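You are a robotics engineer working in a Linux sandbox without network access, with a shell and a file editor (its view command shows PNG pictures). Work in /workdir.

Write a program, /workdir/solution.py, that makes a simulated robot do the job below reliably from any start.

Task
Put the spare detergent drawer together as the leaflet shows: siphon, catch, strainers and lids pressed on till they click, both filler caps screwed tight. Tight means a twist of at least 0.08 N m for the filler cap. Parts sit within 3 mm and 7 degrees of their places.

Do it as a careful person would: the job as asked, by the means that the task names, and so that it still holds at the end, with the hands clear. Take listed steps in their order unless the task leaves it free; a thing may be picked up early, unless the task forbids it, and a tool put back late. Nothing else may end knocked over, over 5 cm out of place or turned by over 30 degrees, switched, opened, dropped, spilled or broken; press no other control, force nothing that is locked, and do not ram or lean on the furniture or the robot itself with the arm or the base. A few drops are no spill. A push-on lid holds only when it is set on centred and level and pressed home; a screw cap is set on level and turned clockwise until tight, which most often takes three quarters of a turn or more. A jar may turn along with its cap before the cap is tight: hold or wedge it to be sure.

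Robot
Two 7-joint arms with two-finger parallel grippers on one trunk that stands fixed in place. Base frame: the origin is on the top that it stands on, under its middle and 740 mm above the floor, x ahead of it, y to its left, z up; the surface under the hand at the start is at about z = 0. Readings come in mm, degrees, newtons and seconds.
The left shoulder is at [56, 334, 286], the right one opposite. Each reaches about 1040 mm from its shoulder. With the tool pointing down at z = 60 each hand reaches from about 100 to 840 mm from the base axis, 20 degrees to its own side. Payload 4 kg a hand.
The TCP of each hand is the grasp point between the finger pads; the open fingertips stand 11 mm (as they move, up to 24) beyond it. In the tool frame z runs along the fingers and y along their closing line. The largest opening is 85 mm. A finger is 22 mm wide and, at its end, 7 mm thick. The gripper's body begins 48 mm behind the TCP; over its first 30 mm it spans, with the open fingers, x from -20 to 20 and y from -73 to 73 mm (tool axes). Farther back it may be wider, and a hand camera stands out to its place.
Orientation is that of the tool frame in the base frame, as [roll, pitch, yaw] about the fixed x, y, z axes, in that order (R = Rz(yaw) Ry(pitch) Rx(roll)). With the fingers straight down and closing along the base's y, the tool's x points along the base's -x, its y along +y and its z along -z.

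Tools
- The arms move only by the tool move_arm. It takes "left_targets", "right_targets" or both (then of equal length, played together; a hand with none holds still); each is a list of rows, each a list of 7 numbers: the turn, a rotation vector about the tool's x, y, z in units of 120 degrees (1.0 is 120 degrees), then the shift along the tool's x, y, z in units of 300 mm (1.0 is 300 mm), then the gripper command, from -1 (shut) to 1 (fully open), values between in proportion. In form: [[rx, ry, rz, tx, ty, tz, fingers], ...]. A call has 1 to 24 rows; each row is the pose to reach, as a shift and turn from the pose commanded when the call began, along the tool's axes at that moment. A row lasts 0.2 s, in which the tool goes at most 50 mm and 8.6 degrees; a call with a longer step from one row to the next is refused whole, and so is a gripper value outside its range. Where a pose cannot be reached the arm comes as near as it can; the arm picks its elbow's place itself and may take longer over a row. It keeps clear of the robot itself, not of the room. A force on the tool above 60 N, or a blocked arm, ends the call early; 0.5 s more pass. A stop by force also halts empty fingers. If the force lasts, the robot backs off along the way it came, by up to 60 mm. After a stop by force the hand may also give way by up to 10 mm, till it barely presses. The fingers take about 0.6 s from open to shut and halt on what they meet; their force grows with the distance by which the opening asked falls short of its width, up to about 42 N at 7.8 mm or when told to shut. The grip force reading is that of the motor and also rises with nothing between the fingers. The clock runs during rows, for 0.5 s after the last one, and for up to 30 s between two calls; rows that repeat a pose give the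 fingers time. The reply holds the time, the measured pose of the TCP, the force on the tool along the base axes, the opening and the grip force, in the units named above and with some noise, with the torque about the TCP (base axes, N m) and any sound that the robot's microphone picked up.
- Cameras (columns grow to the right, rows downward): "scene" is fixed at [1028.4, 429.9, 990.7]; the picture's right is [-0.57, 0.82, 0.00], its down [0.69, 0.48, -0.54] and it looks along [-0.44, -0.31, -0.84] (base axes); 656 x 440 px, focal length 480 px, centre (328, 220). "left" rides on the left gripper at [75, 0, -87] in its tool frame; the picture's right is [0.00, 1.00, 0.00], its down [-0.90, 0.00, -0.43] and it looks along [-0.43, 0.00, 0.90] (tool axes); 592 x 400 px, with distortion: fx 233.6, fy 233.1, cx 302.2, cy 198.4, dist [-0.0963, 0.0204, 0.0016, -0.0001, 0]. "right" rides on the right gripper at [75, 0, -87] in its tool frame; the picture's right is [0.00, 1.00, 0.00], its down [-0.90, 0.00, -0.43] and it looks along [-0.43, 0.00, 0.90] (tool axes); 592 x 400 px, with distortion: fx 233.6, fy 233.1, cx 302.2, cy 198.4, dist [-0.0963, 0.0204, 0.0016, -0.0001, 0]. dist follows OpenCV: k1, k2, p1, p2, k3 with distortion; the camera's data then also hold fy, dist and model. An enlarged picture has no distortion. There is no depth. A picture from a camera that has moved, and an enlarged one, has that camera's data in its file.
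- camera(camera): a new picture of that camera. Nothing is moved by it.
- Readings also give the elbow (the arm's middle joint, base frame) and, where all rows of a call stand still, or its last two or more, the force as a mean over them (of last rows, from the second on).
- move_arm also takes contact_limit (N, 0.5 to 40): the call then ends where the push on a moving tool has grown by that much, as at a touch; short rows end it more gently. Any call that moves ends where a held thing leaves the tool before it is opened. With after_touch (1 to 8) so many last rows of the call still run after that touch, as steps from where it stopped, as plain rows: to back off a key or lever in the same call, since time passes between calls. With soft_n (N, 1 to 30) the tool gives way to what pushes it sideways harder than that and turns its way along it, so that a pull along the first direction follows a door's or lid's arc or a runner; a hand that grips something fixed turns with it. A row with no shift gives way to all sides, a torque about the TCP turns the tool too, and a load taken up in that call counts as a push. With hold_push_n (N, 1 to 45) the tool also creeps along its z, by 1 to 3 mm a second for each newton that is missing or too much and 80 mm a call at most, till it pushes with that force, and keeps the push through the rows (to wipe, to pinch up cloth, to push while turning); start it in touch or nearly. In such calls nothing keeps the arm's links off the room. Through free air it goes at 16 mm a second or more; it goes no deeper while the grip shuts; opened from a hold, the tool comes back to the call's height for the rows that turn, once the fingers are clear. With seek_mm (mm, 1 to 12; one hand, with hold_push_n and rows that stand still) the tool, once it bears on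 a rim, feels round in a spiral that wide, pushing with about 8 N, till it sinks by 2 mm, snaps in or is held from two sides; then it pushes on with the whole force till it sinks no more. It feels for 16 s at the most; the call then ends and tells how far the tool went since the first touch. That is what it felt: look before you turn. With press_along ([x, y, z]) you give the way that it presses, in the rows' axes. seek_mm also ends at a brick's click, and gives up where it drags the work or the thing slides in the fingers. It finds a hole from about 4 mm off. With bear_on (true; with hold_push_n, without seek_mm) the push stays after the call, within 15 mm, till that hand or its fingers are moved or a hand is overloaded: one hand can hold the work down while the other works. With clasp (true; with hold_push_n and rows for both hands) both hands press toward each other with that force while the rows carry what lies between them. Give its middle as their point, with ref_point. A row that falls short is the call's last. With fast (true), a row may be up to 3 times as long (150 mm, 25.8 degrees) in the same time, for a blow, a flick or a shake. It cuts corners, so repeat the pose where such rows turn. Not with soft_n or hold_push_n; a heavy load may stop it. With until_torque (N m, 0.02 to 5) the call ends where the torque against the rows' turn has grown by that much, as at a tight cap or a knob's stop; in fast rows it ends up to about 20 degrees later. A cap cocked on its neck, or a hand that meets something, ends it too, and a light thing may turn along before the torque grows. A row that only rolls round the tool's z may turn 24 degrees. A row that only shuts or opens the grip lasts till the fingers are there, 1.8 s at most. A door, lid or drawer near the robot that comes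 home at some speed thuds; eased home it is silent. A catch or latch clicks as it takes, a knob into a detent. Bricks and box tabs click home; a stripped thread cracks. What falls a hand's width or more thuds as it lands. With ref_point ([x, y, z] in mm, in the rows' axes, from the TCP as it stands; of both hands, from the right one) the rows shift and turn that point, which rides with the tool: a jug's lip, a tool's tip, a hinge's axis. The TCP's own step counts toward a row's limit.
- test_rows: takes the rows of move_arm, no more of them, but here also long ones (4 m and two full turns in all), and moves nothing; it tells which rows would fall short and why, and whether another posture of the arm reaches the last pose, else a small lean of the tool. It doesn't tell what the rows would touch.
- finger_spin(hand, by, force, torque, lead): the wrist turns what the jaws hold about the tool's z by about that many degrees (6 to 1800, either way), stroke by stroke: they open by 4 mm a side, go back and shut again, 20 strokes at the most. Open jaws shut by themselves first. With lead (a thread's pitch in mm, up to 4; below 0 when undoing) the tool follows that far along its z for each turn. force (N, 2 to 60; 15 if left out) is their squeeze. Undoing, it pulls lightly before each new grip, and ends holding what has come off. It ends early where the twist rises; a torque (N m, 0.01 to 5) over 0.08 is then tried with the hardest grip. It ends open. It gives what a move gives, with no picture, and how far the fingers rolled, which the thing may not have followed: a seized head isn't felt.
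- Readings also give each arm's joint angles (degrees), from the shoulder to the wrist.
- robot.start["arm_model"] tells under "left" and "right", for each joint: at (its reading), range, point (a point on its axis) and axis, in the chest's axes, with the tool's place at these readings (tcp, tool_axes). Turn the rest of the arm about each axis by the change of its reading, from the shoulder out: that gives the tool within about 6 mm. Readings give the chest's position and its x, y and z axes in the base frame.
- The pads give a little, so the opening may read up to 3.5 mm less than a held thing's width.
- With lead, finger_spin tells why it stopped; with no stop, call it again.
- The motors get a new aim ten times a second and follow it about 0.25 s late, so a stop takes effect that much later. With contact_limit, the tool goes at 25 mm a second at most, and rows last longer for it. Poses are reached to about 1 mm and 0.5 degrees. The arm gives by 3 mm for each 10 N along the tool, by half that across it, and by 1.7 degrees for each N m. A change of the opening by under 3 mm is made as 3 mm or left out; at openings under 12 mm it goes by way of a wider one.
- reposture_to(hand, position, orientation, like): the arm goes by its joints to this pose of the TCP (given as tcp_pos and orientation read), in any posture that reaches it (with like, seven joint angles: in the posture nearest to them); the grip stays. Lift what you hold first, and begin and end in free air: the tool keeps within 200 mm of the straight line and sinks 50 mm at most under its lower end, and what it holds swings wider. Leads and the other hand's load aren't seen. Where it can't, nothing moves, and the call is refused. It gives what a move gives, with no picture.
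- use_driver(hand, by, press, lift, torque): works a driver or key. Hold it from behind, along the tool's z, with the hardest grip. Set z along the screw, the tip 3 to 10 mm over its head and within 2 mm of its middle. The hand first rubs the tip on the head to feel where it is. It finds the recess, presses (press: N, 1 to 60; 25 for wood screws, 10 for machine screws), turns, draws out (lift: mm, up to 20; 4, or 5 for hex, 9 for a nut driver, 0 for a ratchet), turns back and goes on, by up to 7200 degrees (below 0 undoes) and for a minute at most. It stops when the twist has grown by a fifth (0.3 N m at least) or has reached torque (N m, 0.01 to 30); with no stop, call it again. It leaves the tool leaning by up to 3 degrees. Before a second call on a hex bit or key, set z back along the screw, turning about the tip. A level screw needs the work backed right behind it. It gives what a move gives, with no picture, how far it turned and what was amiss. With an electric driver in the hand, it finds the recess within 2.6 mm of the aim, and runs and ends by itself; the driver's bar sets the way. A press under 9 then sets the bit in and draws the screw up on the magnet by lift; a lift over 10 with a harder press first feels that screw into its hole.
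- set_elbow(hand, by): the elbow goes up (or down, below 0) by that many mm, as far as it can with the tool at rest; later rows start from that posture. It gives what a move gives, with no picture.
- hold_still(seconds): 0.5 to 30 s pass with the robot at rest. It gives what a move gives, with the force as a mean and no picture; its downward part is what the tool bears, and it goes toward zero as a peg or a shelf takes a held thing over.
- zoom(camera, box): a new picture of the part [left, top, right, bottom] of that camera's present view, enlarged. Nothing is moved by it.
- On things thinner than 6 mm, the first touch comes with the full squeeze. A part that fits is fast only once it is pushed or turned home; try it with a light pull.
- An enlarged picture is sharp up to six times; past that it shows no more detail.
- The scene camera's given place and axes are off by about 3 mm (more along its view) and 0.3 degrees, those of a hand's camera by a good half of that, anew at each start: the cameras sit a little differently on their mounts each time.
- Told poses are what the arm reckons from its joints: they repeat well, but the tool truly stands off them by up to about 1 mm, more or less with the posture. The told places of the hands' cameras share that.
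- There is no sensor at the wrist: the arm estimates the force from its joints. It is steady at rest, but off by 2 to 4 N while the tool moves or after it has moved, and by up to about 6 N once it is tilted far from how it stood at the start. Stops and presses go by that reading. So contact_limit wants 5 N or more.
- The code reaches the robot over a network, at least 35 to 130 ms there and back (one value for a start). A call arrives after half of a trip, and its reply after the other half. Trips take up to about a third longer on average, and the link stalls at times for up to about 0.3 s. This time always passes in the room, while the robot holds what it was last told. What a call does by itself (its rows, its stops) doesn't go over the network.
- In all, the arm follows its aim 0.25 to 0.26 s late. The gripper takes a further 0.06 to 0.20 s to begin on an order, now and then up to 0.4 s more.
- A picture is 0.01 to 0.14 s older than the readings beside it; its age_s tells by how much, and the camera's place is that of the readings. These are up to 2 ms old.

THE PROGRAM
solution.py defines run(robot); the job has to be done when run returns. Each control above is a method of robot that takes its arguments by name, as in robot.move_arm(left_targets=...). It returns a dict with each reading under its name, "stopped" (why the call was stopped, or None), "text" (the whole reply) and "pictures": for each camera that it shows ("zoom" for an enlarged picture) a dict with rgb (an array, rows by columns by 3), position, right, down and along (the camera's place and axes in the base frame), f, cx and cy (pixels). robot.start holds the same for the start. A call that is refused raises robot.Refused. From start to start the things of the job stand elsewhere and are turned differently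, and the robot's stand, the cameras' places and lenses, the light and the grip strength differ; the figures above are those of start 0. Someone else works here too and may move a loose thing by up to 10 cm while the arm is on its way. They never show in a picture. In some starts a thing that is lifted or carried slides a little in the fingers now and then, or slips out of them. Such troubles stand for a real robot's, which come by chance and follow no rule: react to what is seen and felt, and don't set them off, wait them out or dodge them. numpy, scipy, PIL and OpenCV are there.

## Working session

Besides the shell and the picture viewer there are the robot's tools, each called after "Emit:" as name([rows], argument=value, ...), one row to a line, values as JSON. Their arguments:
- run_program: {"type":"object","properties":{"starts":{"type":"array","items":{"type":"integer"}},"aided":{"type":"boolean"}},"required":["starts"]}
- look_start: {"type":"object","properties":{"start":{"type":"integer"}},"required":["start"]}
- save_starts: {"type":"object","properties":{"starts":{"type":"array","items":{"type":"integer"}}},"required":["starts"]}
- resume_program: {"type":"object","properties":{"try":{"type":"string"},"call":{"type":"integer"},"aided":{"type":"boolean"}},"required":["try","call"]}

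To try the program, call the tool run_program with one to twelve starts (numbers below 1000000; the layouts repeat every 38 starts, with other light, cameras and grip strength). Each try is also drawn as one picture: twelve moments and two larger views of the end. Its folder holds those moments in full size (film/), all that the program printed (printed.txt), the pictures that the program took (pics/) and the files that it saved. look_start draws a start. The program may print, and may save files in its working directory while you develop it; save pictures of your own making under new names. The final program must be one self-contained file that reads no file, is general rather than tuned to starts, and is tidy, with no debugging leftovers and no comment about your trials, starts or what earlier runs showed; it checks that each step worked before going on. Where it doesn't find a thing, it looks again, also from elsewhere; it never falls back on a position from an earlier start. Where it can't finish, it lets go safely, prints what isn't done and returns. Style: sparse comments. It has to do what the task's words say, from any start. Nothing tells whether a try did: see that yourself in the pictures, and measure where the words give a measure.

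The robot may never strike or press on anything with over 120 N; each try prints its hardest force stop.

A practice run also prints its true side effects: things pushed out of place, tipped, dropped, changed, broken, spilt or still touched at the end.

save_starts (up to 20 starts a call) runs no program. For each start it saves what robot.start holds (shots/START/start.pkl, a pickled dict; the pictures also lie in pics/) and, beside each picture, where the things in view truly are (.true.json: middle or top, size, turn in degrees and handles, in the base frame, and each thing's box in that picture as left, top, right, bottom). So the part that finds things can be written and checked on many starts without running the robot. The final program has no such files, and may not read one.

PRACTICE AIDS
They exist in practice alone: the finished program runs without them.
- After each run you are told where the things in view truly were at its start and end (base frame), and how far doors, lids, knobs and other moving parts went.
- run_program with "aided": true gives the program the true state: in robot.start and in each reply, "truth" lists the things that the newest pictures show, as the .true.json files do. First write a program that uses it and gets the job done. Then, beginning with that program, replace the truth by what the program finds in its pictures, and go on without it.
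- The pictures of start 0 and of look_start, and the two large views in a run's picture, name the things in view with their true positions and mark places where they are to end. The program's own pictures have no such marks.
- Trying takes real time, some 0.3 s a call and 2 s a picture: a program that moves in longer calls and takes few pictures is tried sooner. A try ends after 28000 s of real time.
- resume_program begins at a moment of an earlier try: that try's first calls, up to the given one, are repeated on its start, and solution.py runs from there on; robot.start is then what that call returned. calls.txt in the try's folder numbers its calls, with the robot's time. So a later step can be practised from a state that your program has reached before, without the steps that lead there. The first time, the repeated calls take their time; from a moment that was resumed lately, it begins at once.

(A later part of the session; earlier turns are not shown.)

```bash
cd /workdir && cat src/g_search.py src/h_sight.py
```

```text
# ---------------------------------------------------------------- spotting things by their colour

SIGHT = 750.0  # mm within which a hand's camera is trusted to find a part


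def table_grid(step, x=(-160, 1100), y=(-1100, 1100)):
    return np.stack(np.meshgrid(np.arange(*x, step), np.arange(*y, step), 0.0), -1).reshape(-1, 3)


def table_balance(view):
    """The gains that make the table grey 100; it is colder than the pale things on it."""
    spots = table_grid(10, (100, 560), (-450, 450))
    colours = view.colours(view.project(spots[view.sees(spots)])[0], 1.5)
    a, b = chroma(colours)
    plain = np.hypot(a - np.median(a), b - np.median(b)) < 0.2
    low, high = np.percentile((a - b)[plain], (10, 45))
    return 100 / np.median(colours[plain & (a - b >= low) & (a - b <= high)], 0)


def probes(shape, eye, depth, count=28):
    """Pairs of points just inside and just outside a shape's outline."""
    at, _, out, length, rim = shape.edges_from(eye)
    pairs = at[:, None] + out[:, None] * [[-depth], [depth]]
    covered = shape.hides(eye, (2 * pairs - eye).reshape(-1, 3), slack=0).reshape(-1, 2)
    run = np.cumsum(length * (rim & covered[:, 0] & ~covered[:, 1]) + 1e-9)
    return pairs[np.searchsorted(run, (np.arange(count) + 0.5) / count * run[-1])]


def probe_depth(kind):
    return max(3.0, kind.shape.reach / 14)


@functools.cache
def probe_table(kind, way):
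    """The probes of a thing that lies in one of its ways, for all slopes and bearings of the line of sight."""
    rest, shape = kind.rests[way], kind.coloured
    eyes = [[shape.middle + 700 * rest[:3, :3].T @ turn(Z, bearing) @ turn(Y, slope) @ Z
             for bearing in range(10, 370, 20)] for slope in range(7, 75, 15)]
    return apply(rest, [[probes(shape, eye, probe_depth(kind)) for eye in row] for row in eyes]).astype(np.float32)


def sample(image, pixels):
    flat = np.asarray(pixels, np.float32).reshape(-1, 2)
    rows = np.resize(flat, (len(flat) // 1000 + 1, 1000, 2))
    return cv2.remap(image, rows, None, cv2.INTER_LINEAR, borderValue=np.nan).ravel()[:len(flat)].reshape(pixels.shape[:-1])


def clearness(likeness, needed):
    """How evenly the pairs of probes have the colour inside and not outside; hidden probes are NaN."""
    worth = np.clip(3 * (likeness[..., 0] - likeness[..., 1]), 0, 1)
    count = np.isfinite(worth).sum(-1)
    mean, square = (np.nansum(worth ** k, -1) / np.maximum(count, 1) for k in (1, 2))
    return (mean - 0.5 * np.sqrt(np.maximum(square - mean ** 2, 0))) * np.clip(count / needed, 0, 1) ** 1.5


def uncovered(view, others):
    """The pixels that show the table or things not yet known."""
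    pixels = np.stack(np.meshgrid(*(np.arange(1, n, 3) for n in view.size)), -1)
    seen = view.sees(view.on_level(pixels.reshape(-1, 2), 2), others).reshape(pixels.shape[:2])
    seen = cv2.resize(seen.astype(np.uint8), view.size, interpolation=cv2.INTER_NEAREST)
    return cv2.erode(seen, np.ones((3, 3))) > 0


def colour_map(kind, view, mask):
    """How much each pixel has a kind's colour, and the same averaged over the kind's size."""
    size = kind.shape.reach * view.f / view.eye[2]
    likeness = kind.tint(cv2.GaussianBlur(view.rgb, (0, 0), 0.22 * probe_depth(kind)))
    if kind.tint is white:
        levels = np.clip(np.where(mask, likeness, 0) * 100 + 100, 0, 255).astype(np.uint8)
        likeness -= cv2.medianBlur(levels, 2 * min(int(1.5 * size), 100) + 1) / np.float32(100) - 1
    likeness = np.clip(likeness, 0, 1)
    return np.where(mask, likeness, np.nan), cv2.GaussianBlur(np.minimum(likeness, 0.4) * mask, (0, 0), 0.4 * size)


def sightings(kind, views, masks, ways=1, most=8, level=0.0):
    """Poses on a level at which the views show a kind's colour in its outline, the clearest first."""
    depth, reach = probe_depth(kind), kind.shape.reach
    maps = [colour_map(kind, view, mask) for view, mask in zip(views, masks)]
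    spots = table_grid(1.3 * depth) + level * Z
    spots = spots[np.min([np.linalg.norm(spots - view.eye, axis=1) for view in views], 0) < SIGHT + reach]
    middles = spots + apply(kind.rests[0], kind.shape.middle)
    mass = np.nansum([sample(blobs, view.project(middles)[0]) for view, (_, blobs) in zip(views, maps)], 0)
    spots = spots[np.argsort(-mass)[:np.clip((mass > 0.04).sum(), 1, 5000)]].astype(np.float32)
    found = []
    for way, rest in enumerate(kind.rests[:ways]):
        period = 360 / kind.turns if abs(rest[2, 2]) > 0.99 else 360
        yaws = np.linspace(0, period, 1 if period < 20 else int(period * reach / (80 * depth)), endpoint=False)
        sights = [unit(view.eye - spots - apply(rest, kind.shape.middle)) for view in views]
        scores = []
        for yaw in yaws:
            samples = []
            for view, sight, (likeness, _) in zip(views, sights, maps):
                slope = np.minimum(np.degrees(np.arccos(sight[:, 2])) // 15, 4).astype(int)
                bearing = ((np.degrees(np.arctan2(sight[:, 1], sight[:, 0])) - yaw) // 20 % 18).astype(int)
                pairs = probe_table(kind, way)[slope, bearing].reshape(len(spots), -1, 3) @ turn(Z, -yaw)
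                samples.append(sample(likeness, view.project(pairs + spots[:, None])[0]))
            scores.append(clearness(np.concatenate(samples, 1).reshape(len(spots), -1, 2), 10 + 10 * len(views)))
        scores = np.array(scores)
        for _ in range(most):
            k, i = np.unravel_index(scores.argmax(), scores.shape)
            if scores[k, i] < 0.2:
                break
            found.append((scores[k, i], pose(turn(Z, yaws[k]), spots[i]) @ rest))
            alike = np.abs((yaws - yaws[k] + period / 2) % period - period / 2) < 45
            close = np.linalg.norm(spots - spots[i], axis=1) < reach
            scores[close & (alike[:, None] | (scores < 0.6 * scores[k, i]))] = 0
    return [T for _, T in sorted(found, key=lambda pair: -pair[0])[:most]]


def stands_out(kind, T, views, others):
    """How clearly the views show a kind's colour within its outline at a pose."""
    samples = []
    for view in views:
        pairs = apply(T, probes(kind.coloured, apply(inverse(T), view.eye), 0.7 * probe_depth(kind), 40))
        pixels = view.project(pairs)[0]
        seen = view.sees(pairs[:, 0], others) & view.sees(view.on_level(pixels[:, 1], pairs[:, 1, 2].min() - 1), others)
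        samples.append(np.where(seen[:, None], kind.tint(view.colours(pixels, 1.5)), np.nan))
    return clearness(np.concatenate(samples), 10 + 12 * len(views))


def hollowness(kind, T, view, others):
    """How much darker a view shows a thing's mouth than its rim; NaN where it does not show them."""
    pairs, facing = apply(T, kind.mouth), np.sign(kind.mouth[0, 0, 2] - 1) * T[:3, 2]
    pairs = pairs[view.sees(pairs[:, 0], others) & view.sees(pairs[:, 1], others)
                  & (unit(view.eye - pairs[:, 1]) @ facing > 0.3)]
    if len(pairs) < 12:
        return np.nan
    levels = np.log(view.colours(view.project(pairs)[0], 1).sum(-1) + 20)
    return np.median(levels[:, 0] - levels[:, 1])


# ---------------------------------------------------------------- getting about

class Motion:
    def __init__(self, robot):
        self.robot = robot
        self.hands = left, right = Hand(robot, 'left'), Hand(robot, 'right')
        left.other, right.other = right, left
        self.leaflet, self.tray, self.block, self.parts = the_things()
        self.things = [self.tray, self.block] + self.parts
        self.room = Room(self.hands, self.leaflet, self.things)

    def rise(self, hand, height=TRAVEL):
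        lift = height - lowest(hand.boxes().at(hand.T))[0]
        goal = shifted(hand.aim, lift * Z)
        if lift > 2 and (reply := hand.feel(goal))['stopped']:
            hand.expect(reply, goal)

    def travel(self, hand, T, q, then=None):
        """Go through free air to a tool pose; the other arm makes way for it and for the pose that follows."""
        room, q = self.room, hand.arm.follow(q, T, 6)[0]
        if np.abs(q - hand.q).max() < 6 and hand.is_at(T, 25):
            return hand.move(T)
        ends = q if then is None else np.r_[q, hand.arm.follow(q, then, 6)[0]]
        meeting = hand.other.load is not None
        free = meeting or hand.body(ends).gap(room.other_arm(hand, 25)).min() > 15
        way = room.route(hand, q[0]) if free else None
        for entangled in (False, True):
            if way is None and entangled:
                self.make_way(hand, room.other_arm(hand, 0))
            if way is None and not meeting:
                self.make_way(hand.other, hand.body(np.r_[np.linspace(hand.q, q[0], 4)[1:3], ends]).flat())
            if way is None and (entangled or not meeting):
                way = room.route(hand, q[0])
        if way is None:
            hand.missed.append(T)
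            raise Trouble(f'the {hand.name} hand has no free way')
        try:
            for posture in way:
                hand.swing(posture)
        except Trouble:
            hand.missed.append(T)
            raise

    def make_way(self, hand, avoid):
        for refuge in self.room.refuges(hand, avoid)[:5]:
            way = self.room.route(hand, refuge)
            if way is not None:
                for posture in way:
                    hand.swing(posture)
                return


# ---------------------------------------------------------------- finding and measuring

def levelled(T):
    return pose(turn(Z, np.degrees(np.arctan2(T[1, 0], T[0, 0]))), np.r_[T[:2, 3], 0])


def around(shape, T, margin):
    return apply(T, shape.middle + CORNERS * ((shape.high - shape.low) / 2 + margin))


class Sight(Motion):
    LIKELY, SURE = 0.2, 0.4  # the worth of a sighting that counts, and of those that settle where a thing is
    SHARP = 0.48  # the score of edges that show a known thing even in a shadow

    def measure(self, thing, views, prior, start=None, **options):
        """Fit a thing's shape to some views, the other known things being in the way."""
        start = thing.T if start is None else start
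        found = fit(thing.shape, start, views, prior, thing.kind.tint, self.room.screens([thing]), **options)
        if thing.kind.turns > 4:
            middle = apply(found.T, thing.shape.middle)
            R = aligned(start[:3, 2], found.T[:3, 2]) @ start[:3, :3]
            found.T = pose(R, middle - R @ thing.shape.middle)
        return found

    def reversed_fit(self, thing, found, views):
        """A fit the other way round, if a thing's mouth is not at the end where it was thought to be."""
        kind, flipped = thing.kind, found.T @ thing.kind.flip
        if kind.mouth is None or found.score < 0.35:
            return None
        own, other = (hollowness(kind, T, views[0], self.room.screens([thing])) for T in (found.T, flipped))
        if own < 0.1 or other > (0.15 if thing.tumbled else 0.35):
            turned = self.measure(thing, views, spread(0.5, 0.3), flipped)
            if own < 0.1 or turned.score > found.score - 0.08:
                return turned
        return None

    def identify(self, thing, views, start, doubt=1.3, **options):
        """Measure a thing that lies near a pose, and rate the result by edges and colour."""
        shift = doubt * probe_depth(thing.kind)
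        prior = spread((shift, shift, 0.2), (0.2, 0.2, 50 * shift / thing.shape.reach))
        found = self.measure(thing, views, prior, start, **options)
        for lean in (2, 9) * thing.tumbled:
            leaning = self.measure(thing, views, spread((shift, shift, lean), 1.5 * lean), start)
            if leaning.score > found.score + 0.06 and lowest(thing.shape.boxes.at(leaning.T))[0] > -6:
                found = leaning
        found = self.reversed_fit(thing, found, views) or found
        found.worth = found.score * stands_out(thing.kind, found.T, views, self.room.screens([thing]))
        return found

    def calibrate(self, hand):
        """Find how the camera sits on its mount from where it sees the open finger pads."""
        pads = pad_shape(85)
        views = [hand.look(apply(hand.T, solid.points * (1.3, 1, 1) + 3 * s * Y))
                 for solid, s in zip(pads.solids, (1, -1))]
        links = Shape([block(30, (44 * s, 63 * s), (-50, -28)) for s in (1, -1)], step=20)
        for view in views:
            view.blockers = [(links, hand.T)]
        found = max((fit(pads, hand.T @ pose(p=(x, 0, z)), views, spread(1.5, 0.1))
                     for x in (-2, 2) for z in (-5, -2.5, 0, 2.5, 5)), key=lambda found: found.score)
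        hand.calibrated = found.score > 0.7
        if hand.calibrated:
            hand.mount = inverse(views[0].told) @ hand.T @ inverse(found.T) @ views[0].T

    def overview(self):
        """Whole pictures from all three cameras."""
        height, width = self.robot.start['pictures']['scene']['rgb'].shape[:2]
        picture = self.robot.zoom(camera='scene', box=[0, 0, width, height])['pictures']['zoom']
        arms = [piece for hand in self.hands for piece in hand.blockers()]
        scene = View(picture, blockers=arms, balance=table_balance(View(picture, blockers=arms)))
        return [hand.look() for hand in self.hands] + [scene]

    def find_large(self):
        views = self.overview()
        for thing in (self.leaflet, self.tray):
            if not thing.known:
                masks = [uncovered(view, self.room.screens()) for view in views]
                fits = [self.identify(thing, views, T, wobble=3.0) for T in sightings(thing.kind, views, masks, most=12)]
                best = max(fits, key=lambda found: found.worth, default=None)
                if best is None or best.worth < self.LIKELY:
                    return
                thing.put(best.T)
                thing.trust = 1.0
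                self.room.take_in(thing)

    def guesses(self, thing, whole, mask):
        """Poses at which a view may show a thing; one that has tumbled may lie in any way, and on other things."""
        if not thing.tumbled:
            return sightings(thing.kind, [whole], [mask])
        mask = uncovered(whole, self.room.screens([t for t in self.things if t.kind.tint is not thing.kind.tint]))
        spot = functools.partial(sightings, thing.kind, [whole], [mask], len(thing.kind.rests))
        raised, others = [T for level in (25, 45, 66) for T in spot(4, level)], self.room.obstacles(clutter=False)
        return spot(10) + [T for T in raised if thing.shape.boxes.at(T).gap(others)[0] < 12]

    def scan(self, hand, whole, things):
        """Find things in a hand's view, the large ones first; those that were known are found anew or lost."""
        close_up = functools.cache(lambda x, y, z, size: hand.look(np.array([x, y, z]) + CORNERS * (size, size, 20)))
        for group in ([t for t in things if t.shape.reach > 60], [t for t in things if t.shape.reach <= 60]):
            former = [(thing, thing.T, thing.trust) for thing in group if thing.known]
            guesses = [(thing, twisted(T, np.r_[0, 0, 0, 0, 0, angle], thing.middle))
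                       for thing, T, _ in former for angle in (0, np.pi)]
            for thing in group:
                thing.forget()
            mask = uncovered(whole, self.room.screens()) if group else None
            for thing in {thing.kind: thing for thing in group}.values():
                guesses += [(thing, T) for T in self.guesses(thing, whole, mask)]
            fits = []
            for thing, T in guesses:
                centre = np.round(apply(T, thing.shape.middle) / 20) * 20
                view = close_up(*centre, 50 if thing.shape.reach <= 60 else 110)
                fits.append((self.identify(thing, [view], T), thing.kind))
            for found, kind in sorted(fits, key=lambda pair: -pair[0].worth * pair[0].seen ** 0.5):
                thing = next((t for t in group if t.kind is kind and not t.known), None)
                overlap = -kind.shape.boxes.at(found.T).gap(self.room.obstacles(clutter=False))[0]
                before = sum(trust for old, T, trust in former if old.kind is kind
                             and np.linalg.norm(apply(T, kind.shape.middle) - apply(found.T, kind.shape.middle)) < 8)
                if thing and overlap < 8 and (found.worth > self.LIKELY or before > self.SURE and found.score > self.SHARP):
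                    thing.put(found.T)
                    thing.trust = before + found.worth
                    self.room.take_in(thing)

    def lookout(self, spots, weights, heights):
        """The free hand, tool pose and posture that bring most of some weighted spots into view."""
        room, random, choices = self.room, np.random.default_rng(int(weights.sum() * 1e3)), []
        for hand in (hand for hand in self.hands if hand.load is None):
            count = 400
            tools = np.tile(np.eye(4), (count, 1, 1))
            tools[:, :3, :3] = Rotation.from_euler('xyz', random.uniform((160, -20, 0), (200, 20, 360), (count, 3)),
                                                   degrees=True).as_matrix()
            tools[:, :2, 3] = spots[random.choice(len(spots), count, p=weights / weights.sum()), :2]
            tools[:, :3, 3] += np.c_[random.normal(0, 150, (count, 2)), random.uniform(*heights, count)]
            gripper = hand.boxes().at(tools)
            cost, q = room.postures(hand, tools)
            cost[np.minimum(gripper.gap(room.tall()), room.wall_gap(gripper, False)) < 18] = np.inf
            view, screens = View(hand.lens), room.screens()
            for k in np.flatnonzero(cost < 4)[:25]:
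                view.T, view.blockers = tools[k] @ CAMERA, hand.blockers(q[k])
                gain = weights @ self.in_sight(view, spots, screens)
                choices.append((gain / (8 + cost[k] + np.abs(q[k] - hand.q).max() / 25), hand, tools[k], q[k]))
        if not choices:
            raise Trouble('there is no place to look from')
        return max(choices, key=lambda choice: choice[0])[1:]

    def in_sight(self, view, spots, screens):
        """How well a view shows each spot, from 0 to 1."""
        seen = view.sees(spots, screens) & view.inside(view.project(spots)[0], 25)
        return seen * np.clip((SIGHT - np.linalg.norm(spots - view.eye, axis=1)) / 250, 0, 1)

    def search(self, wanted, centre, radius, heights, views=()):
        """Look from one new place after another until the wanted things are found; returns the views."""
        spots, views = table_grid(40) + 10 * Z, list(views)
        weights = 1 / (1 + (np.linalg.norm(spots - centre, axis=1) / radius) ** 4)
        weights *= np.min([np.linalg.norm(spots - hand.arm.shoulder, axis=1) for hand in self.hands], 0) < 1050
        for attempt in range(16):
            if all(thing.trust > self.SURE for thing in wanted):
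                break
            screens = self.room.screens()
            unseen = weights * np.prod([1 - 0.8 * self.in_sight(view, spots, screens) for view in views], 0)
            unseen *= 1 if any(not thing.known for thing in wanted) else 0.01
            for thing in (t for t in wanted if t.known and t.trust <= self.SURE):
                unseen += 2 * (np.linalg.norm((spots - thing.middle)[:, :2], axis=1) < thing.shape.reach + 40)
            hand, T, q = self.lookout(spots, unseen * (1 + 1e-3 * attempt), heights)
            try:
                self.travel(hand, T, q)
            except Trouble:
                continue
            for thing in wanted:
                thing.tumbled |= attempt > 7 and not thing.known
            views.append(self.look_round(hand))
        if not all(thing.known for thing in wanted):
            raise Trouble('not found: ' + ', '.join(thing.name for thing in wanted if not thing.known))
        return views

    def look_round(self, hand):
        if not hand.calibrated and hand.opening > 84:
            self.calibrate(hand)
        if not self.tray.known:
            self.find_large()
        view = hand.look()
        if self.tray.known:
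            doubtful = [t for t in self.things if t.known and t.trust <= self.SURE and t.base is None
                        and self.in_sight(view, around(t.shape, t.T, 0), self.room.screens([t])).mean() > 0.3]
            self.scan(hand, view, [t for t in self.things if not t.known] + doubtful)
        return view

    def survey(self):
        """Find everything on the table."""
        for hand in self.hands:
            hand.set_fingers(85)
            hand.feel(shifted(hand.T, max(420 - hand.T[2, 3], 0) * Z))
            hand.balance = table_balance(hand.look())
        views = [self.look_round(hand) for hand in self.hands]
        centre = self.tray.middle if self.tray.known else np.mean([hand.T[:3, 3] for hand in self.hands], 0) * (1, 1, 0)
        for view in self.search([self.tray] + self.parts, centre, 450, (330, 440), views=views):
            self.note_clutter(view)
        for a, b in itertools.combinations(self.parts, 2):
            if a.kind is b.kind and (a.middle - b.middle) @ (a.home - b.home)[:3, 3] < 0:
                a.local, b.local = b.local, a.local

    def note_clutter(self, view):
        """Keep clear of whatever else is brightly coloured; wood and floor tiles are not."""
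        spots = table_grid(25) + 20 * Z
        spots = spots[self.in_sight(view, spots, ()) > 0]
        pixels = view.project(spots)[0]
        mask = cv2.erode(uncovered(view, self.room.screens()).astype(np.float32), np.ones((13, 13)))
        gaudy = (chroma(view.colours(pixels, 2.5))[1] > 0.25) & (sample(mask, pixels) > 0.5)
        gaudy &= balls(spots[:, None], 0).gap(self.room.obstacles(), 40.0) > 25
        if gaudy.any():
            self.room.clutter.append(balls(spots[gaudy], 24))

    def check_load(self, hand):
        """See how the held part sits in the fingers: as it was taken, unless it has clearly slid."""
        part, axes = hand.load, hand.T[:3, :3]
        views, start = [hand.look(around(part.shape, part.T, 10))], hand.T @ part.gripped
        firm = spread((1.2, 0.3, 0.15), (0.5, 1.2, 0.5), axes @ np.c_[np.cross(Y, part.sure), Y, part.sure])
        found = self.measure(part, views, firm, start)
        fall = unit(-Z + axes[:, 1] * axes[2, 1])
        for doubt, good in ((1, 0.85), (3, 0.5)):
            if found.score < good:
                prior = np.c_[spread((doubt, 0.3, doubt), (1, 8 * doubt, 1), axes), np.r_[4 * fall, 0, 0, 0]]
                slid = self.measure(part, views, prior, start)
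                if slid.score > found.score + 0.12:
                    found, part.gripped = slid, inverse(hand.T) @ slid.T
        if found.score < 0.3:
            raise Trouble(f'the {part.name} does not sit in the fingers as it should')
        self.note_hold(part, found, views)

    def note_hold(self, part, found, views):
        turned = self.reversed_fit(part, found, views)
        part.put((turned or found).T, part.base)
        if turned:
            part.gripped = part.local
            raise Trouble(f'the {part.name} is the other way round')

    def built(self):
        """The things that make up the drawer so far, and their shape in the tray's frame."""
        built = [t for t in self.things if t.fast or t is self.tray]
        return built, Shape.joined([(t.shape, (inverse(self.tray.T) @ t.T)[:3, 3]) for t in built])

    def check_drawer(self, hand, part):
        """Measure the drawer as far as it is built, and then what the part goes on."""
        tray, parent, mouth = self.tray, part.parent, part.home[:3, 3] + part.entry * Z
        views = [hand.look(mouth + CORNERS * (size, size, 10)) for size in (110, 45)]
        built, drawer = self.built()
        screens, best = self.room.screens(built), Fit(tray.T)
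        for shift, swing in ((1.5, 0.7), (8, 5)):
            prior = spread((shift, shift, 0.5), (0.15, 0.15, swing))
            found = fit(drawer, levelled(tray.T), views, prior, white if len(built) < 4 else None, screens)
            best = found if found.score > best.score + 0.05 else best
            if best.score > 0.55:
                break
        if best.score < 0.35:
            views, prior = self.overview(), spread((12, 12, 0), (0, 0, 8))
            starts = [shifted(tray.T, step) for step in table_grid(35, (-105, 106), (-105, 106))]
            fits = [fit(drawer, levelled(T), views, prior, None, screens, wobble=3.0) for T in starts]
            tray.put(max(fits, key=lambda found: found.score).T)
            raise Trouble('the drawer is not where it was')
        tray.put(best.T)
        if parent is not tray:
            found = self.measure(parent, views, spread((0.5, 0.5, 0.1), (0, 0, 0.2)))
            if found.score > 0.5:
                tray.put(found.T @ inverse(parent.T) @ tray.T)
```

```bash
cd /workdir && cat src/i_job.py; cat dev/spy.py dev/off.py dev/e15.py dev/e9.py dev/e5.py dev/fails.py
```

```text
# ---------------------------------------------------------------- the job

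class Job(Sight):
    def close_on(self, hand, part, width, sure=Z):
        """Grip a part whose place is known best along the tool's direction sure."""
        hand.grip(0)
        if not width - 4 < hand.opening < width + 2.5:
            closed = hand.opening
            hand.grip(max(closed, width) + 2 * PLAY)
            raise Trouble(f'the fingers closed to {closed:.0f} mm on the {part.name}')
        part.put(part.T, hand)
        hand.load, hand.held_width = part, hand.opening
        part.gripped, part.sure, part.mishaps = part.local, unit(sure * (1, 0, 1)), 0

    def let_go(self, hand, base=None):
        part, hand.load = hand.load, None
        if part.base is hand:
            part.put(part.T, base)
        hand.grip(hand.opening + 2 * PLAY)

    def free_height(self, hand, tool, top):
        """How far above a tool pose the hand and its load are still well clear of everything."""
        heights = np.arange(0, top, 3.0)
        boxes = hand.boxes().at(shifted(np.tile(tool, (len(heights), 1, 1)), heights[:, None] * Z))
        near = (boxes.gap(self.room.obstacles()) < 6) | (lowest(boxes) < 10)
        return heights[near].max(initial=0) + 3

    def take(self, part, leg):
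        """Pick a part up; if it lies otherwise than planned for, only note how it lies."""
        take, i = leg.take, leg.index
        hand, width, rise = take.hand, take.grasps.widths[i], take.rise[i]
        planned = part.T @ take.turn[i]

        def lying():
            turns = part.T @ part.kind.symmetries
            return turns[angle_between(turns, planned).argmin()]

        def tool(height=0.0):
            return shifted(lying() @ take.grasps.poses[i], height * Z)

        self.travel(hand, tool(rise), take.q[i], tool())
        hand.grip(width + 2 * PLAY)
        if part.base is None:
            self.scan(hand, hand.look(), [part])
        if not part.known or not hand.is_at(tool(rise), 10):
            return
        hand.move(tool(rise))
        height = self.free_height(hand, tool(), rise)
        hand.approach(tool(height))
        found = self.identify(part, [hand.look(around(part.shape, part.T, 12))], part.T, 0.6)
        if found.worth < 0.15 and found.score < self.SHARP:
            raise Trouble(f'the {part.name} is no longer where it was')
        part.put(found.T)
        if not hand.is_at(tool(height), 15):
            return self.rise(hand)
        hand.approach(tool(height))
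        hand.move(tool(), contact_limit=12)
        self.close_on(hand, part, width, hand.T[2, :3])
        self.rise(hand)
        self.check_load(hand)

    def hand_over(self, part, meeting):
        first, second = part.base, part.base.other

        def tool(distance):
            return part.T @ meeting.grasp @ pose(p=-distance * Z)

        self.travel(first, meeting.giving, meeting.first)
        self.check_load(first)
        self.travel(second, tool(70), meeting.second)
        second.grip(meeting.width + 2 * PLAY)
        start = second.aim
        try:
            for distance in (70, 28):
                if distance < 70:
                    second.approach(tool(distance))
                views = [second.look(around(part.shape, part.T, 8))]
                found = self.measure(part, views, spread(1.2, 0.7))
                if found.score < 0.35:
                    raise Trouble(f'the {second.name} hand does not see the {part.name}')
                self.note_hold(part, found, views)
            second.move(tool(0), contact_limit=10)
            self.close_on(second, part, meeting.width)
        except Trouble:
            second.feel(start, 20)
            raise
        self.let_go(first)
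        first.move(first.aim @ pose(p=-70 * Z), 20)
        self.check_load(second)

    def set_down(self, part, leg):
        hand, give = part.base, leg.give

        def tool(height=0.0):
            return shifted(leg.target @ give.turn[0] @ inverse(part.local), height * Z)

        self.travel(hand, tool(give.rise[0]), give.q[0], tool())
        hand.approach(tool(self.free_height(hand, tool(), give.rise[0]) + 10))
        hand.feel(tool(-4), 3, contact_limit=6)
        self.let_go(hand)
        part.put(leg.target)
        self.rise(hand)

    def feel_in(self, hand, part, tool):
        """Dip the part at likely spots round its reckoned seat until it gets past the rim."""
        seat, ahead = part.home[:3, :3], hand.T[:3, 0] * (1, 1, 0)
        random = np.random.default_rng(0)
        guesses = random.normal(size=(900, 2)) * 0.7 + random.normal(size=(900, 1)) * 0.8 * (unit(ahead) @ seat)[:2]
        guesses = np.r_[[[0, 0]], guesses[:700], np.clip(2.2 * guesses[700:], -4.5, 4.5)]
        chances = np.ones(len(guesses))
        nearness = np.exp(-(((guesses[:, None] - guesses) / part.play) ** 2).sum(-1) / 2)
        for attempt in range(20):
            spot = seat[:, :2] @ guesses[(nearness @ chances).argmax() if attempt else 0]
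            hand.move(shifted(tool(part.entry + 2.5), spot), 6, **({} if attempt else {'contact_limit': 18}))
            hand.feel(shifted(tool(part.entry - 4), spot), 1.2, contact_limit=6)
            if part.offset[2] < part.entry - 3:
                return
            chances *= 1 - 0.95 * np.exp(-(((guesses - part.offset[:2]) / part.play) ** 4).sum(-1))
        raise Trouble(f'the {part.name} does not go into its place')

    def press(self, hand, clicks):
        """Push harder and harder until there is a click, making up for the arm's giving way sideways."""
        start, rest = hand.T[:3, 3], hand.force
        inward = (hand.arm.shoulder - start) * (1, 1, 0) / 750
        aside, per_newton = np.zeros(3), 0.2 * inward * (inward @ inward)
        for force in (12, 20, 28, 36, 45):
            if hand.clicks > clicks:
                break
            hand.push(force, aside=force * per_newton - aside)
            aside = force * per_newton
            per_newton = (aside + ((hand.force - rest) / 6 + start - hand.T[:3, 3]) * (1, 1, 0)) / force
        if hand.clicks <= clicks:
            hand.feel(shifted(hand.aim, -2.5 * Z), 0.5, 3)
        hand.push(8, 4, aside=-0.75 * aside)
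        return hand.clicks > clicks

    def press_on_top(self, hand, part, clicks):
        """Press a part that stands in its seat with the shut fingertips."""
        top = apply(part.home, part.shape.high * Z)
        self.rise(hand, top[2] + 20)
        hand.grip(0)
        tip = apply(hand.T, (-9 * np.clip(4 * hand.T[2, 0], -1, 1), 0, fingertip(0)))
        over = shifted(hand.T, top - tip)
        hand.approach(shifted(over, 10 * Z))
        hand.feel(shifted(over, -4 * Z), 2, contact_limit=6)
        return self.press(hand, clicks)

    def is_tight(self, hand):
        """Grip the cap, pin the drawer to the table through it and feel whether the cap resists turning."""
        hand.grip(0)
        hand.push(15, 5)
        start = hand.moment[2]
        for _ in range(6):
            hand.push(15, 3, 2)
            if hand.moment[2] - start > 0.35:
                break
        tight = hand.moment[2] - start > 0.35
        hand.push(1, 4)
        return tight

    def screw(self, hand, part):
        self.let_go(hand, part.parent)
        for _ in range(7):
            reply = hand.call('finger_spin', hand=hand.name, by=180, torque=0.06, lead=3)
            hand.set_fingers(hand.opening)
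            self.check_drawer(hand, part)
            if reply['stopped']:
                tight = self.is_tight(hand)
                hand.grip(hand.opening + 2 * PLAY)
                if tight:
                    return
        raise Trouble(f'the {part.name} does not get tight')

    def insert(self, part, give):
        """Put a held part in its place; if things stand otherwise than planned for, only note how."""
        hand, rise = part.base, give.rise[0]

        def tool(height=0.0):
            return shifted(part.home @ give.turn[0], height * Z) @ inverse(part.local)

        if part.joint == 'screw':
            sweep = hand.boxes().at(tool() @ part.kind.symmetries[::2]).flat()
            if sweep.gap(self.room.other_arm(hand, 20))[0] < 0:
                self.make_way(hand.other, sweep)
        self.travel(hand, tool(rise), give.q[0], tool())
        for close in (False, True):
            if close:
                hand.move(tool(rise))
                hand.approach(tool(self.free_height(hand, tool(), rise)))
            before = tool()
            self.check_load(hand)
            self.check_drawer(hand, part)
            if np.linalg.norm((tool() - before)[:3, 3]) > 12 or angle_between(tool(), before) > 8:
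                return self.rise(hand)
        clicks = hand.clicks
        self.feel_in(hand, part, tool)
        hand.feel(shifted(hand.aim, -(part.offset[2] + 1) * Z), 4, contact_limit=8)
        if part.joint == 'screw':
            self.screw(hand, part)
        elif part.joint == 'click':
            self.press(hand, clicks)
            self.let_go(hand, part.parent)
            part.put(part.home, part.parent)
            if hand.clicks <= clicks and not self.press_on_top(hand, part, clicks):
                raise Trouble(f'the {part.name} does not click')
        else:
            if part.offset[2] > 2:
                hand.push(12)
                hand.push(1, 5)
            if part.offset[2] > 3.5:
                raise Trouble(f'the {part.name} sticks on its way in')
            self.let_go(hand, part.parent)
        part.put(part.home, part.parent)
        part.fast, part.tumbled = True, False
        self.rise(hand, 130)
        self.check_drawer(hand, part)
        if part.joint == 'loose':
            views = [hand.look(around(part.shape, part.T, 10))]
            if self.measure(part, views, spread((0.7, 0.7, 2), 1)).score < 0.2:
                part.forget()
                raise Trouble(f'the {part.name} has not stayed in its place')

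    def better_place(self, waiting):
        """A pose near the drawer's own at which the hands can reach the seats of some parts."""
        tray, now = self.tray, self.tray.T
        built, drawer = self.built()
        seats = apply(inverse(now), [apply(part.home, part.shape.middle) for part in waiting])
        shoulders, obstacles, choices = np.array([hand.arm.shoulder for hand in self.hands]), self.room.obstacles(*built), []
        for bearing, by, swing in itertools.product(range(0, 360, 20), (20, 40, 65, 90), range(-27, 28, 9)):
            twist = np.r_[by * turn(Z, bearing) @ X, np.radians(swing) * Z]
            way = np.array([twisted(now, share * twist, now[:3, 3]) for share in (0.35, 0.7, 1)])
            radii = np.linalg.norm((apply(way[-1], seats)[:, None] - shoulders)[..., :2], axis=-1)
            room = np.minimum(radii - 245, 715 - radii).max(1).min()
            if drawer.boxes.at(way).gap(obstacles).min() > 2:
                choices.append((0.15 * by + 0.2 * abs(swing) - min(room, 13), way[-1]))
        for _, T in sorted(choices, key=lambda choice: choice[0])[:40]:
            tray.put(T)
            good = all(Planner(self.room, part).can_seat() for part in waiting)
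            tray.put(now)
            if good:
                return T
        raise Trouble(f'the place of the {waiting[0].name} is out of reach')

    def slide_drawer(self):
        """Slide the drawer a little by its flap, away from the arm that it stands too close to."""
        flap = self.parts[0]
        target = self.better_place([part for part in self.parts if not part.fast])
        take = min(Planner(self.room, flap).at_rest(flap.T), key=lambda offer: offer.cost.min())
        hand, i = take.hand, take.cost.argmin()
        if not flap.fast or not np.isfinite(take.cost[i]):
            raise Trouble('the drawer cannot be slid')

        def tool(height=0.0):
            return shifted(flap.T @ take.turn[i] @ take.grasps.poses[i], height * Z)

        self.travel(hand, tool(take.rise[i]), take.q[i], tool())
        hand.grip(take.grasps.widths[i] + 2 * PLAY)
        self.check_drawer(hand, flap)
        hand.move(tool(take.rise[i]))
        hand.move(tool(), contact_limit=12)
        hand.grip(0)
        self.tray.put(target)
        hand.feel(tool(), 3, contact_limit=20)
        hand.grip(take.grasps.widths[i] + 2 * PLAY)
        self.rise(hand, 130)
        self.check_drawer(hand, flap)

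    def recover(self, part):
        """After a step has gone wrong: see who still holds what, and get the hands clear."""
        part.mishaps += 1
        for hand in self.hands:
            with contextlib.suppress(Trouble):
                if hand.load:
                    hand.feel(hand.aim, stay=3)
            with contextlib.suppress(Trouble):
                self.rise(hand)

    def bring(self, part):
        """Take the steps that get a part into its place, and others where they fail."""
        failures = 0
        for _ in range(40):
            if part.fast:
                return
            try:
                if not part.known:
                    part.tumbled = True
                    self.search([part], part.last_seen * (1, 1, 0), 130, (200, 330))
                held, planner = part.base in self.hands, Planner(self.room, part, failures)
                if not held and not planner.can_seat():
                    self.slide_drawer()
                    continue
                leg = planner.next_leg(held and part.mishaps > 1)
                if not held:
                    self.take(part, leg)
                elif leg.meeting:
                    self.hand_over(part, leg.meeting)
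                elif leg.target is not None:
                    self.set_down(part, leg)
                else:
                    self.insert(part, leg.give)
            except Trouble:
                failures += 1
                if failures > 12:
                    raise
                self.recover(part)
        raise Trouble(f'the {part.name} does not get to its place')

    def withdraw(self):
        """Set down what is still held and get the hands clear."""
        for hand in self.hands:
            with contextlib.suppress(Trouble):
                leg = hand.load and Planner(self.room, hand.load).next_leg(by_table=True)
                if leg and leg.target is not None:
                    self.set_down(hand.load, leg)
            with contextlib.suppress(Trouble):
                if hand.load:
                    hand.feel(shifted(hand.aim, -lowest(hand.boxes().at(hand.T))[0] * Z), contact_limit=6)
                    self.let_go(hand)
                self.rise(hand, 130)


def run(robot):
    job = Job(robot)
    try:
        job.survey()
        for part in job.parts:
            job.bring(part)
    except Trouble as trouble:
        print(f'Stopped: {trouble}.')
    job.withdraw()
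    undone = [part.name for part in job.parts if not part.fast]
    print('Not done: ' + ', '.join(undone) + '.' if undone else 'The drawer is put together.')
import time,pickle,os,traceback,sys,base64
np.set_printoptions(precision=1,suppress=True,linewidth=200)
_LOG=open('log.txt','w'); _N=[0]; _T=[0.]; _TRUTH={}; _CALLS=[0]; _VERB=[0]
def log(*a): print(f'{_T[0]:6.1f}',*a,file=_LOG,flush=True)
def _draw(view,items,others=()):
    im=(255*(np.clip(view.rgb,0,255)/255)**.7).astype(np.uint8)[:,:,::-1].copy()
    for shape,T in items:
        at,al,out,ln,rim=shape.edges_from(apply(inverse(T),view.eye)); at=apply(T,at)
        if not len(at): continue
        s=view.sees(at,others); px=view.project(at[s])[0]
        for (u,v),r in zip(px,rim[s]): cv2.circle(im,(int(u*16),int(v*16)),12,(0,0,255) if r else (0,255,255),-1,cv2.LINE_AA,4)
    return im
_fit=fit
def fit(shape,start,views,prior,tint=None,others=(),*a,**k):
    F=_fit(shape,start,views,prior,tint,others,*a,**k)
    fr=sys._getframe(1); th=fr.f_locals.get('thing'); up=fr.f_back if fr.f_code.co_name=='measure' else fr
    while up.f_code.co_name.startswith('<'): up=up.f_back
    who=up.f_code.co_name
    if who in _QUIET: return F
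    _N[0]+=1; d=apply(F.T,shape.middle)-apply(start,shape.middle)
    log(f'   fit{_N[0]} {who} {th.name[:14] if th else ""} s={F.score:.2f} n={F.seen:.2f} d={d} r={Rotation.from_matrix(F.T[:3,:3]@start[:3,:3].T).as_rotvec(degrees=True)}'.replace('  ',' ').replace('[ ','['))
    cv2.imwrite(f'fit{_N[0]:03d}.jpg',np.hstack([_draw(v,[(shape,F.T)],others)[:399] for v in views[:2]]))
    return F
_QUIET=("identify","calibrate")
_ident=Sight.identify
def identify(self,thing,views,start,*a,**k):
    F=_ident(self,thing,views,start,*a,**k)
    if sys._getframe(1).f_code.co_name=='take':
        _N[0]+=1; log(f'   fit{_N[0]} low s={F.score:.2f} w={F.worth:.2f} d={apply(F.T,thing.shape.middle)-thing.middle}'); cv2.imwrite(f'fit{_N[0]:03d}.jpg',_draw(views[0],[(thing.shape,F.T)]))
    return F
Sight.identify=identify
_scan=Sight.scan
def scan(self,hand,whole,things,*a):
    old={t:(t.T,t.trust,t.middle) for t in things if t.known}; _scan(self,hand,whole,things,*a)
    log('   scan',hand.name,*[t.name[:11]+(':LOST' if not t.known else f':{t.trust:.2f}' if t not in old else f':{t.trust-old[t][1]:+.2f} d={t.middle-old[t][2]} a={angle_between(old[t][0]@t.kind.symmetries,t.T).min():.0f}') for t in things if t.known or t in old])
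Sight.scan=scan
_KEYS={'stopped','text','time','chest position','chest axes','stops so far','pictures','truth'}
class Spy:
    def __init__(self,robot): self._r=robot; self.start=robot.start; self.Refused=robot.Refused
    def __getattr__(self,name):
        f=getattr(self._r,name)
        def g(**k):
            try: r=f(**k)
            except self.Refused as e: log('  REFUSED',name,str(e)[:200]); raise
            _CALLS[0]+=1; _T[0]=r.get('time',_T[0])
            extra={a:b for a,b in r.items() if a not in _KEYS and not a.startswith(('left','right','stopped'))}
            if name not in('zoom','camera') and (r['stopped'] and 'by as much as was asked' not in r['stopped'] or extra): log(f'  #{_CALLS[0]}',name,str(r['stopped'] or '')[:110].replace('the force on the tool changed by as much as was asked','TOUCH').split('; the comm')[0],extra or '')
            for t in r.get('truth',[]): _TRUTH.setdefault(t['name'],{})[0]=t
            return r
        return g
_init=Job.__init__
def _ji(self,robot): _init(self,Spy(robot))
Job.__init__=_ji
_call=Hand.call
def call(self,tool,aim=None,**k):
    r=_call(self,tool,aim,**k)
    opt={a:b for a,b in k.items() if a in('contact_limit','hold_push_n','seek_mm','until_torque','by','torque','soft_n')}
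    if opt and (self.load or 'hold_push_n' in opt):
        log(f'  #{_CALLS[0]}',*[f'{a[:4]}={b}' for a,b in opt.items()],'off',self.load.offset if self.load else self.T[:3,3],'F',self.force,'M',r[self.name+'_moment'],'o',self.opening)
    return r
Hand.call=call
def _all(job): return [job.leaflet]+job.things+list(job.hands)
def dump(job):
    A=_all(job)
    def enc(v):
        return ('@',A.index(v)) if isinstance(v,(Thing,Hand)) else ('B',v.poses,v.half,np.array(v.margin)) if isinstance(v,Boxes) else [enc(x) for x in v] if isinstance(v,list) else v
    skip=('seat','entry','play','kind','shape','robot','arm','lens','hands','things','parts','room','fixtures','mast')
    st=[{k:enc(v) for k,v in vars(o).items() if k not in skip} for o in A+[job.room,job]]
    s={k:v for k,v in job.robot.start.items() if k not in('pictures','truth')}
    s['pictures']={c:{k:(v.shape if k=='rgb' else v) for k,v in p.items()} for c,p in job.robot.start['pictures'].items()}
    pickle.dump((st,s,_CALLS[0]),open(f'state{_CALLS[0]:04d}.pkl','wb'))
def restore(robot,blob):
    st,s,_CALLS[0]=pickle.loads(base64.b64decode(blob))
    for p in s['pictures'].values(): p['rgb']=np.zeros(p['rgb'],np.uint8)
    robot.start=s; job=Job(robot); A=_all(job)
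    def dec(v):
        if isinstance(v,tuple) and len(v) and isinstance(v[0],str): return A[v[1]] if v[0]=='@' else Boxes(*v[1:]) if v[0]=='B' else v
        return [dec(x) for x in v] if isinstance(v,list) else v
    for o,d in zip(A+[job.room,job],st): vars(o).update({k:dec(v) for k,v in d.items() if k not in('seat','entry','play')})
    return job
def _wrap(name,save):
    f=getattr(Job,name)
    def g(self,*a,**k):
        if save: dump(self)
        log(f'#{_CALLS[0]}',name,*[x.name for x in a if hasattr(x,'name')],*[f'cost {x.cost:.0f} {x.take.hand.name}' for x in a if isinstance(x,Leg)]); return f(self,*a,**k)
    setattr(Job,name,g)
for _n in('is_tight','take','hand_over','set_down','insert','make_way','slide_drawer','withdraw','press','press_on_top','screw','search','recover','survey','inspect'):
    if hasattr(Job,_n): _wrap(_n,_n not in('make_way','is_tight','press','press_on_top','screw'))
_ti=Trouble.__init__
def _tr(self,*a): log('  TROUBLE',*a); Exception.__init__(self,*a)
Trouble.__init__=_tr
# offline restore of a saved state: job=state('runs/013_start22/state0070.pkl')
exec(open('/workdir/dev/lib.py').read())
import base64
os.makedirs('/tmp/w',exist_ok=True); os.chdir('/tmp/w'); exec(open('/workdir/dev/spy.py').read()); os.chdir('/workdir')
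def dump(job): pass
def log(*a): print(*a)
class FakeRobot:
    class Refused(Exception): pass
def state(path): return restore(FakeRobot(),base64.b64encode(open(path,'rb').read()))
import functools
@functools.cache
def picmap(r):
    calls=[int(l.split()[0]) for l in open(r+'/calls.txt') if 'zoom' in l]
    fs=sorted(glob.glob(r+'/pics/*_zoom.json'),key=lambda f:int(f.split('/')[-1].split('_')[0]))
    return dict(zip(calls[::-1],fs[::-1]))
def pic(r,n):
    f=picmap(r)[n]; d=json.load(open(f)); d['rgb']=cv2.imread(f[:-4]+'png')[:,:,::-1]; return d
# stress: every part is let fall once, a little way from where it was lifted
_rng=np.random.default_rng(); _DROPPED=set(); _FAR=(0,130)
_swing=Hand.swing
def swing(self,goal,*a):
    p=self.load
    if p and p not in _DROPPED:
        _DROPPED.add(p); d=(self.arm.forward(goal)[2][0,:3,3]-self.T[:3,3]); d[2]=max(d[2],0); by=min(max(_rng.uniform(-30,_FAR[1]),1),np.linalg.norm(d))
        rows=self.rows(shifted(self.aim,unit(d)*(by+40)),25,2); k=max(len(rows)-5,0)
        for r in rows[k:]: r[6]=min((self.opening+8)/42.5-1,1)
        log('DROP',p.name,'from',p.middle,'by',round(by))
        self.call('move_arm',**{self.name+'_targets':rows}); self.feel(self.T)
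        raise Trouble('still held')
    return _swing(self,goal,*a)
Hand.swing=swing
_sg=Spy.__getattr__; _ALL={}
def sg(self,name):
    f=_sg(self,name)
    def g(**k):
        r=f(**k)
        if r.get('truth') and name=='zoom': _ALL[_CALLS[0]]=r['truth']
        return r
    return g
Spy.__getattr__=sg
def truth_near(p,at):
    key=p.name.split(' of ')[0].replace(' lid',' tank lid')
    for n in sorted(_ALL)[::-1][:30]:
        c=[t for t in _ALL[n] if t['name']==key and np.linalg.norm(np.array(t['centre'])-at)<(400 if ' of ' not in p.name else 120)]
        if c: return min(c,key=lambda t:np.linalg.norm(np.array(t['centre'])-at))
_take=Job.take
def take(self,p,leg):
    if p.tumbled:
        t=truth_near(p,p.middle); log('  LIES',p.name[:12],p.middle,'tilt %.0f'%np.degrees(np.arccos(np.clip(p.T[2,2],-1,1))),'TRUE',t and (t['centre'],t['tilt'],t['foot_top_z']))
    return _take(self,p,leg)
Job.take=take
def run(robot):
    job=Job(robot); res=''
    try:
        job.survey()
        for p in job.parts:
            if p.parent is not job.tray and not p.parent.fast: res+='-'; continue
            try: job.bring(p); res+='+'
            except Trouble as e:
                t=truth_near(p,p.middle if p.known else p.last_seen); res+='F'
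                log('FAIL',p.name,e,'TRUE',t and (t['centre'],t['tilt'],t['foot_top_z'])); job.withdraw()
    except Exception: log(traceback.format_exc()[-900:]); print('CRASH')
    pickle.dump(_ALL,open('truth.pkl','wb')); log('cpu',time.process_time()); print(res)
_run=run
def run(robot):
    try: _run(robot)
    except Exception: log(traceback.format_exc()[-900:]); print('CRASH')
    log('cpu',time.process_time())
def run(robot):
    job=restore(robot,STATE)
    try:
        for p in job.parts: job.bring(p)
    except Exception: log(traceback.format_exc()[-500:])
import glob,re,sys,collections
for r in sorted(glob.glob(f'/workdir/runs/{sys.argv[1]}*')):
    L=open(r+'/log.txt').read().split('\n'); idx=[i for i,l in enumerate(L) if re.search(r' (DROP|FAIL) ',l)]
    last=0
    for i in idx:
        l=L[i]
        if ' FAIL ' in l:
            tr=collections.Counter(re.sub(r'^.*TROUBLE ','',x).replace('the ','').replace(' of detergent','').replace(' of softener','')[:58] for x in L[last:i] if 'TROUBLE' in x and 'slipped' not in x and 'refused' not in x)
            n=[int(m[1]) for x in L[last:i] if (m:=re.search(r'#(\d+) recover',x))]
            print(r[-3:],n[:1],re.sub(r' of the| +',' ',l)[:24].split('FAIL')[-1],re.sub(r'\.0| ','',l.split('TRUE')[-1]),dict(tr.most_common(3)))
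        last=i
```

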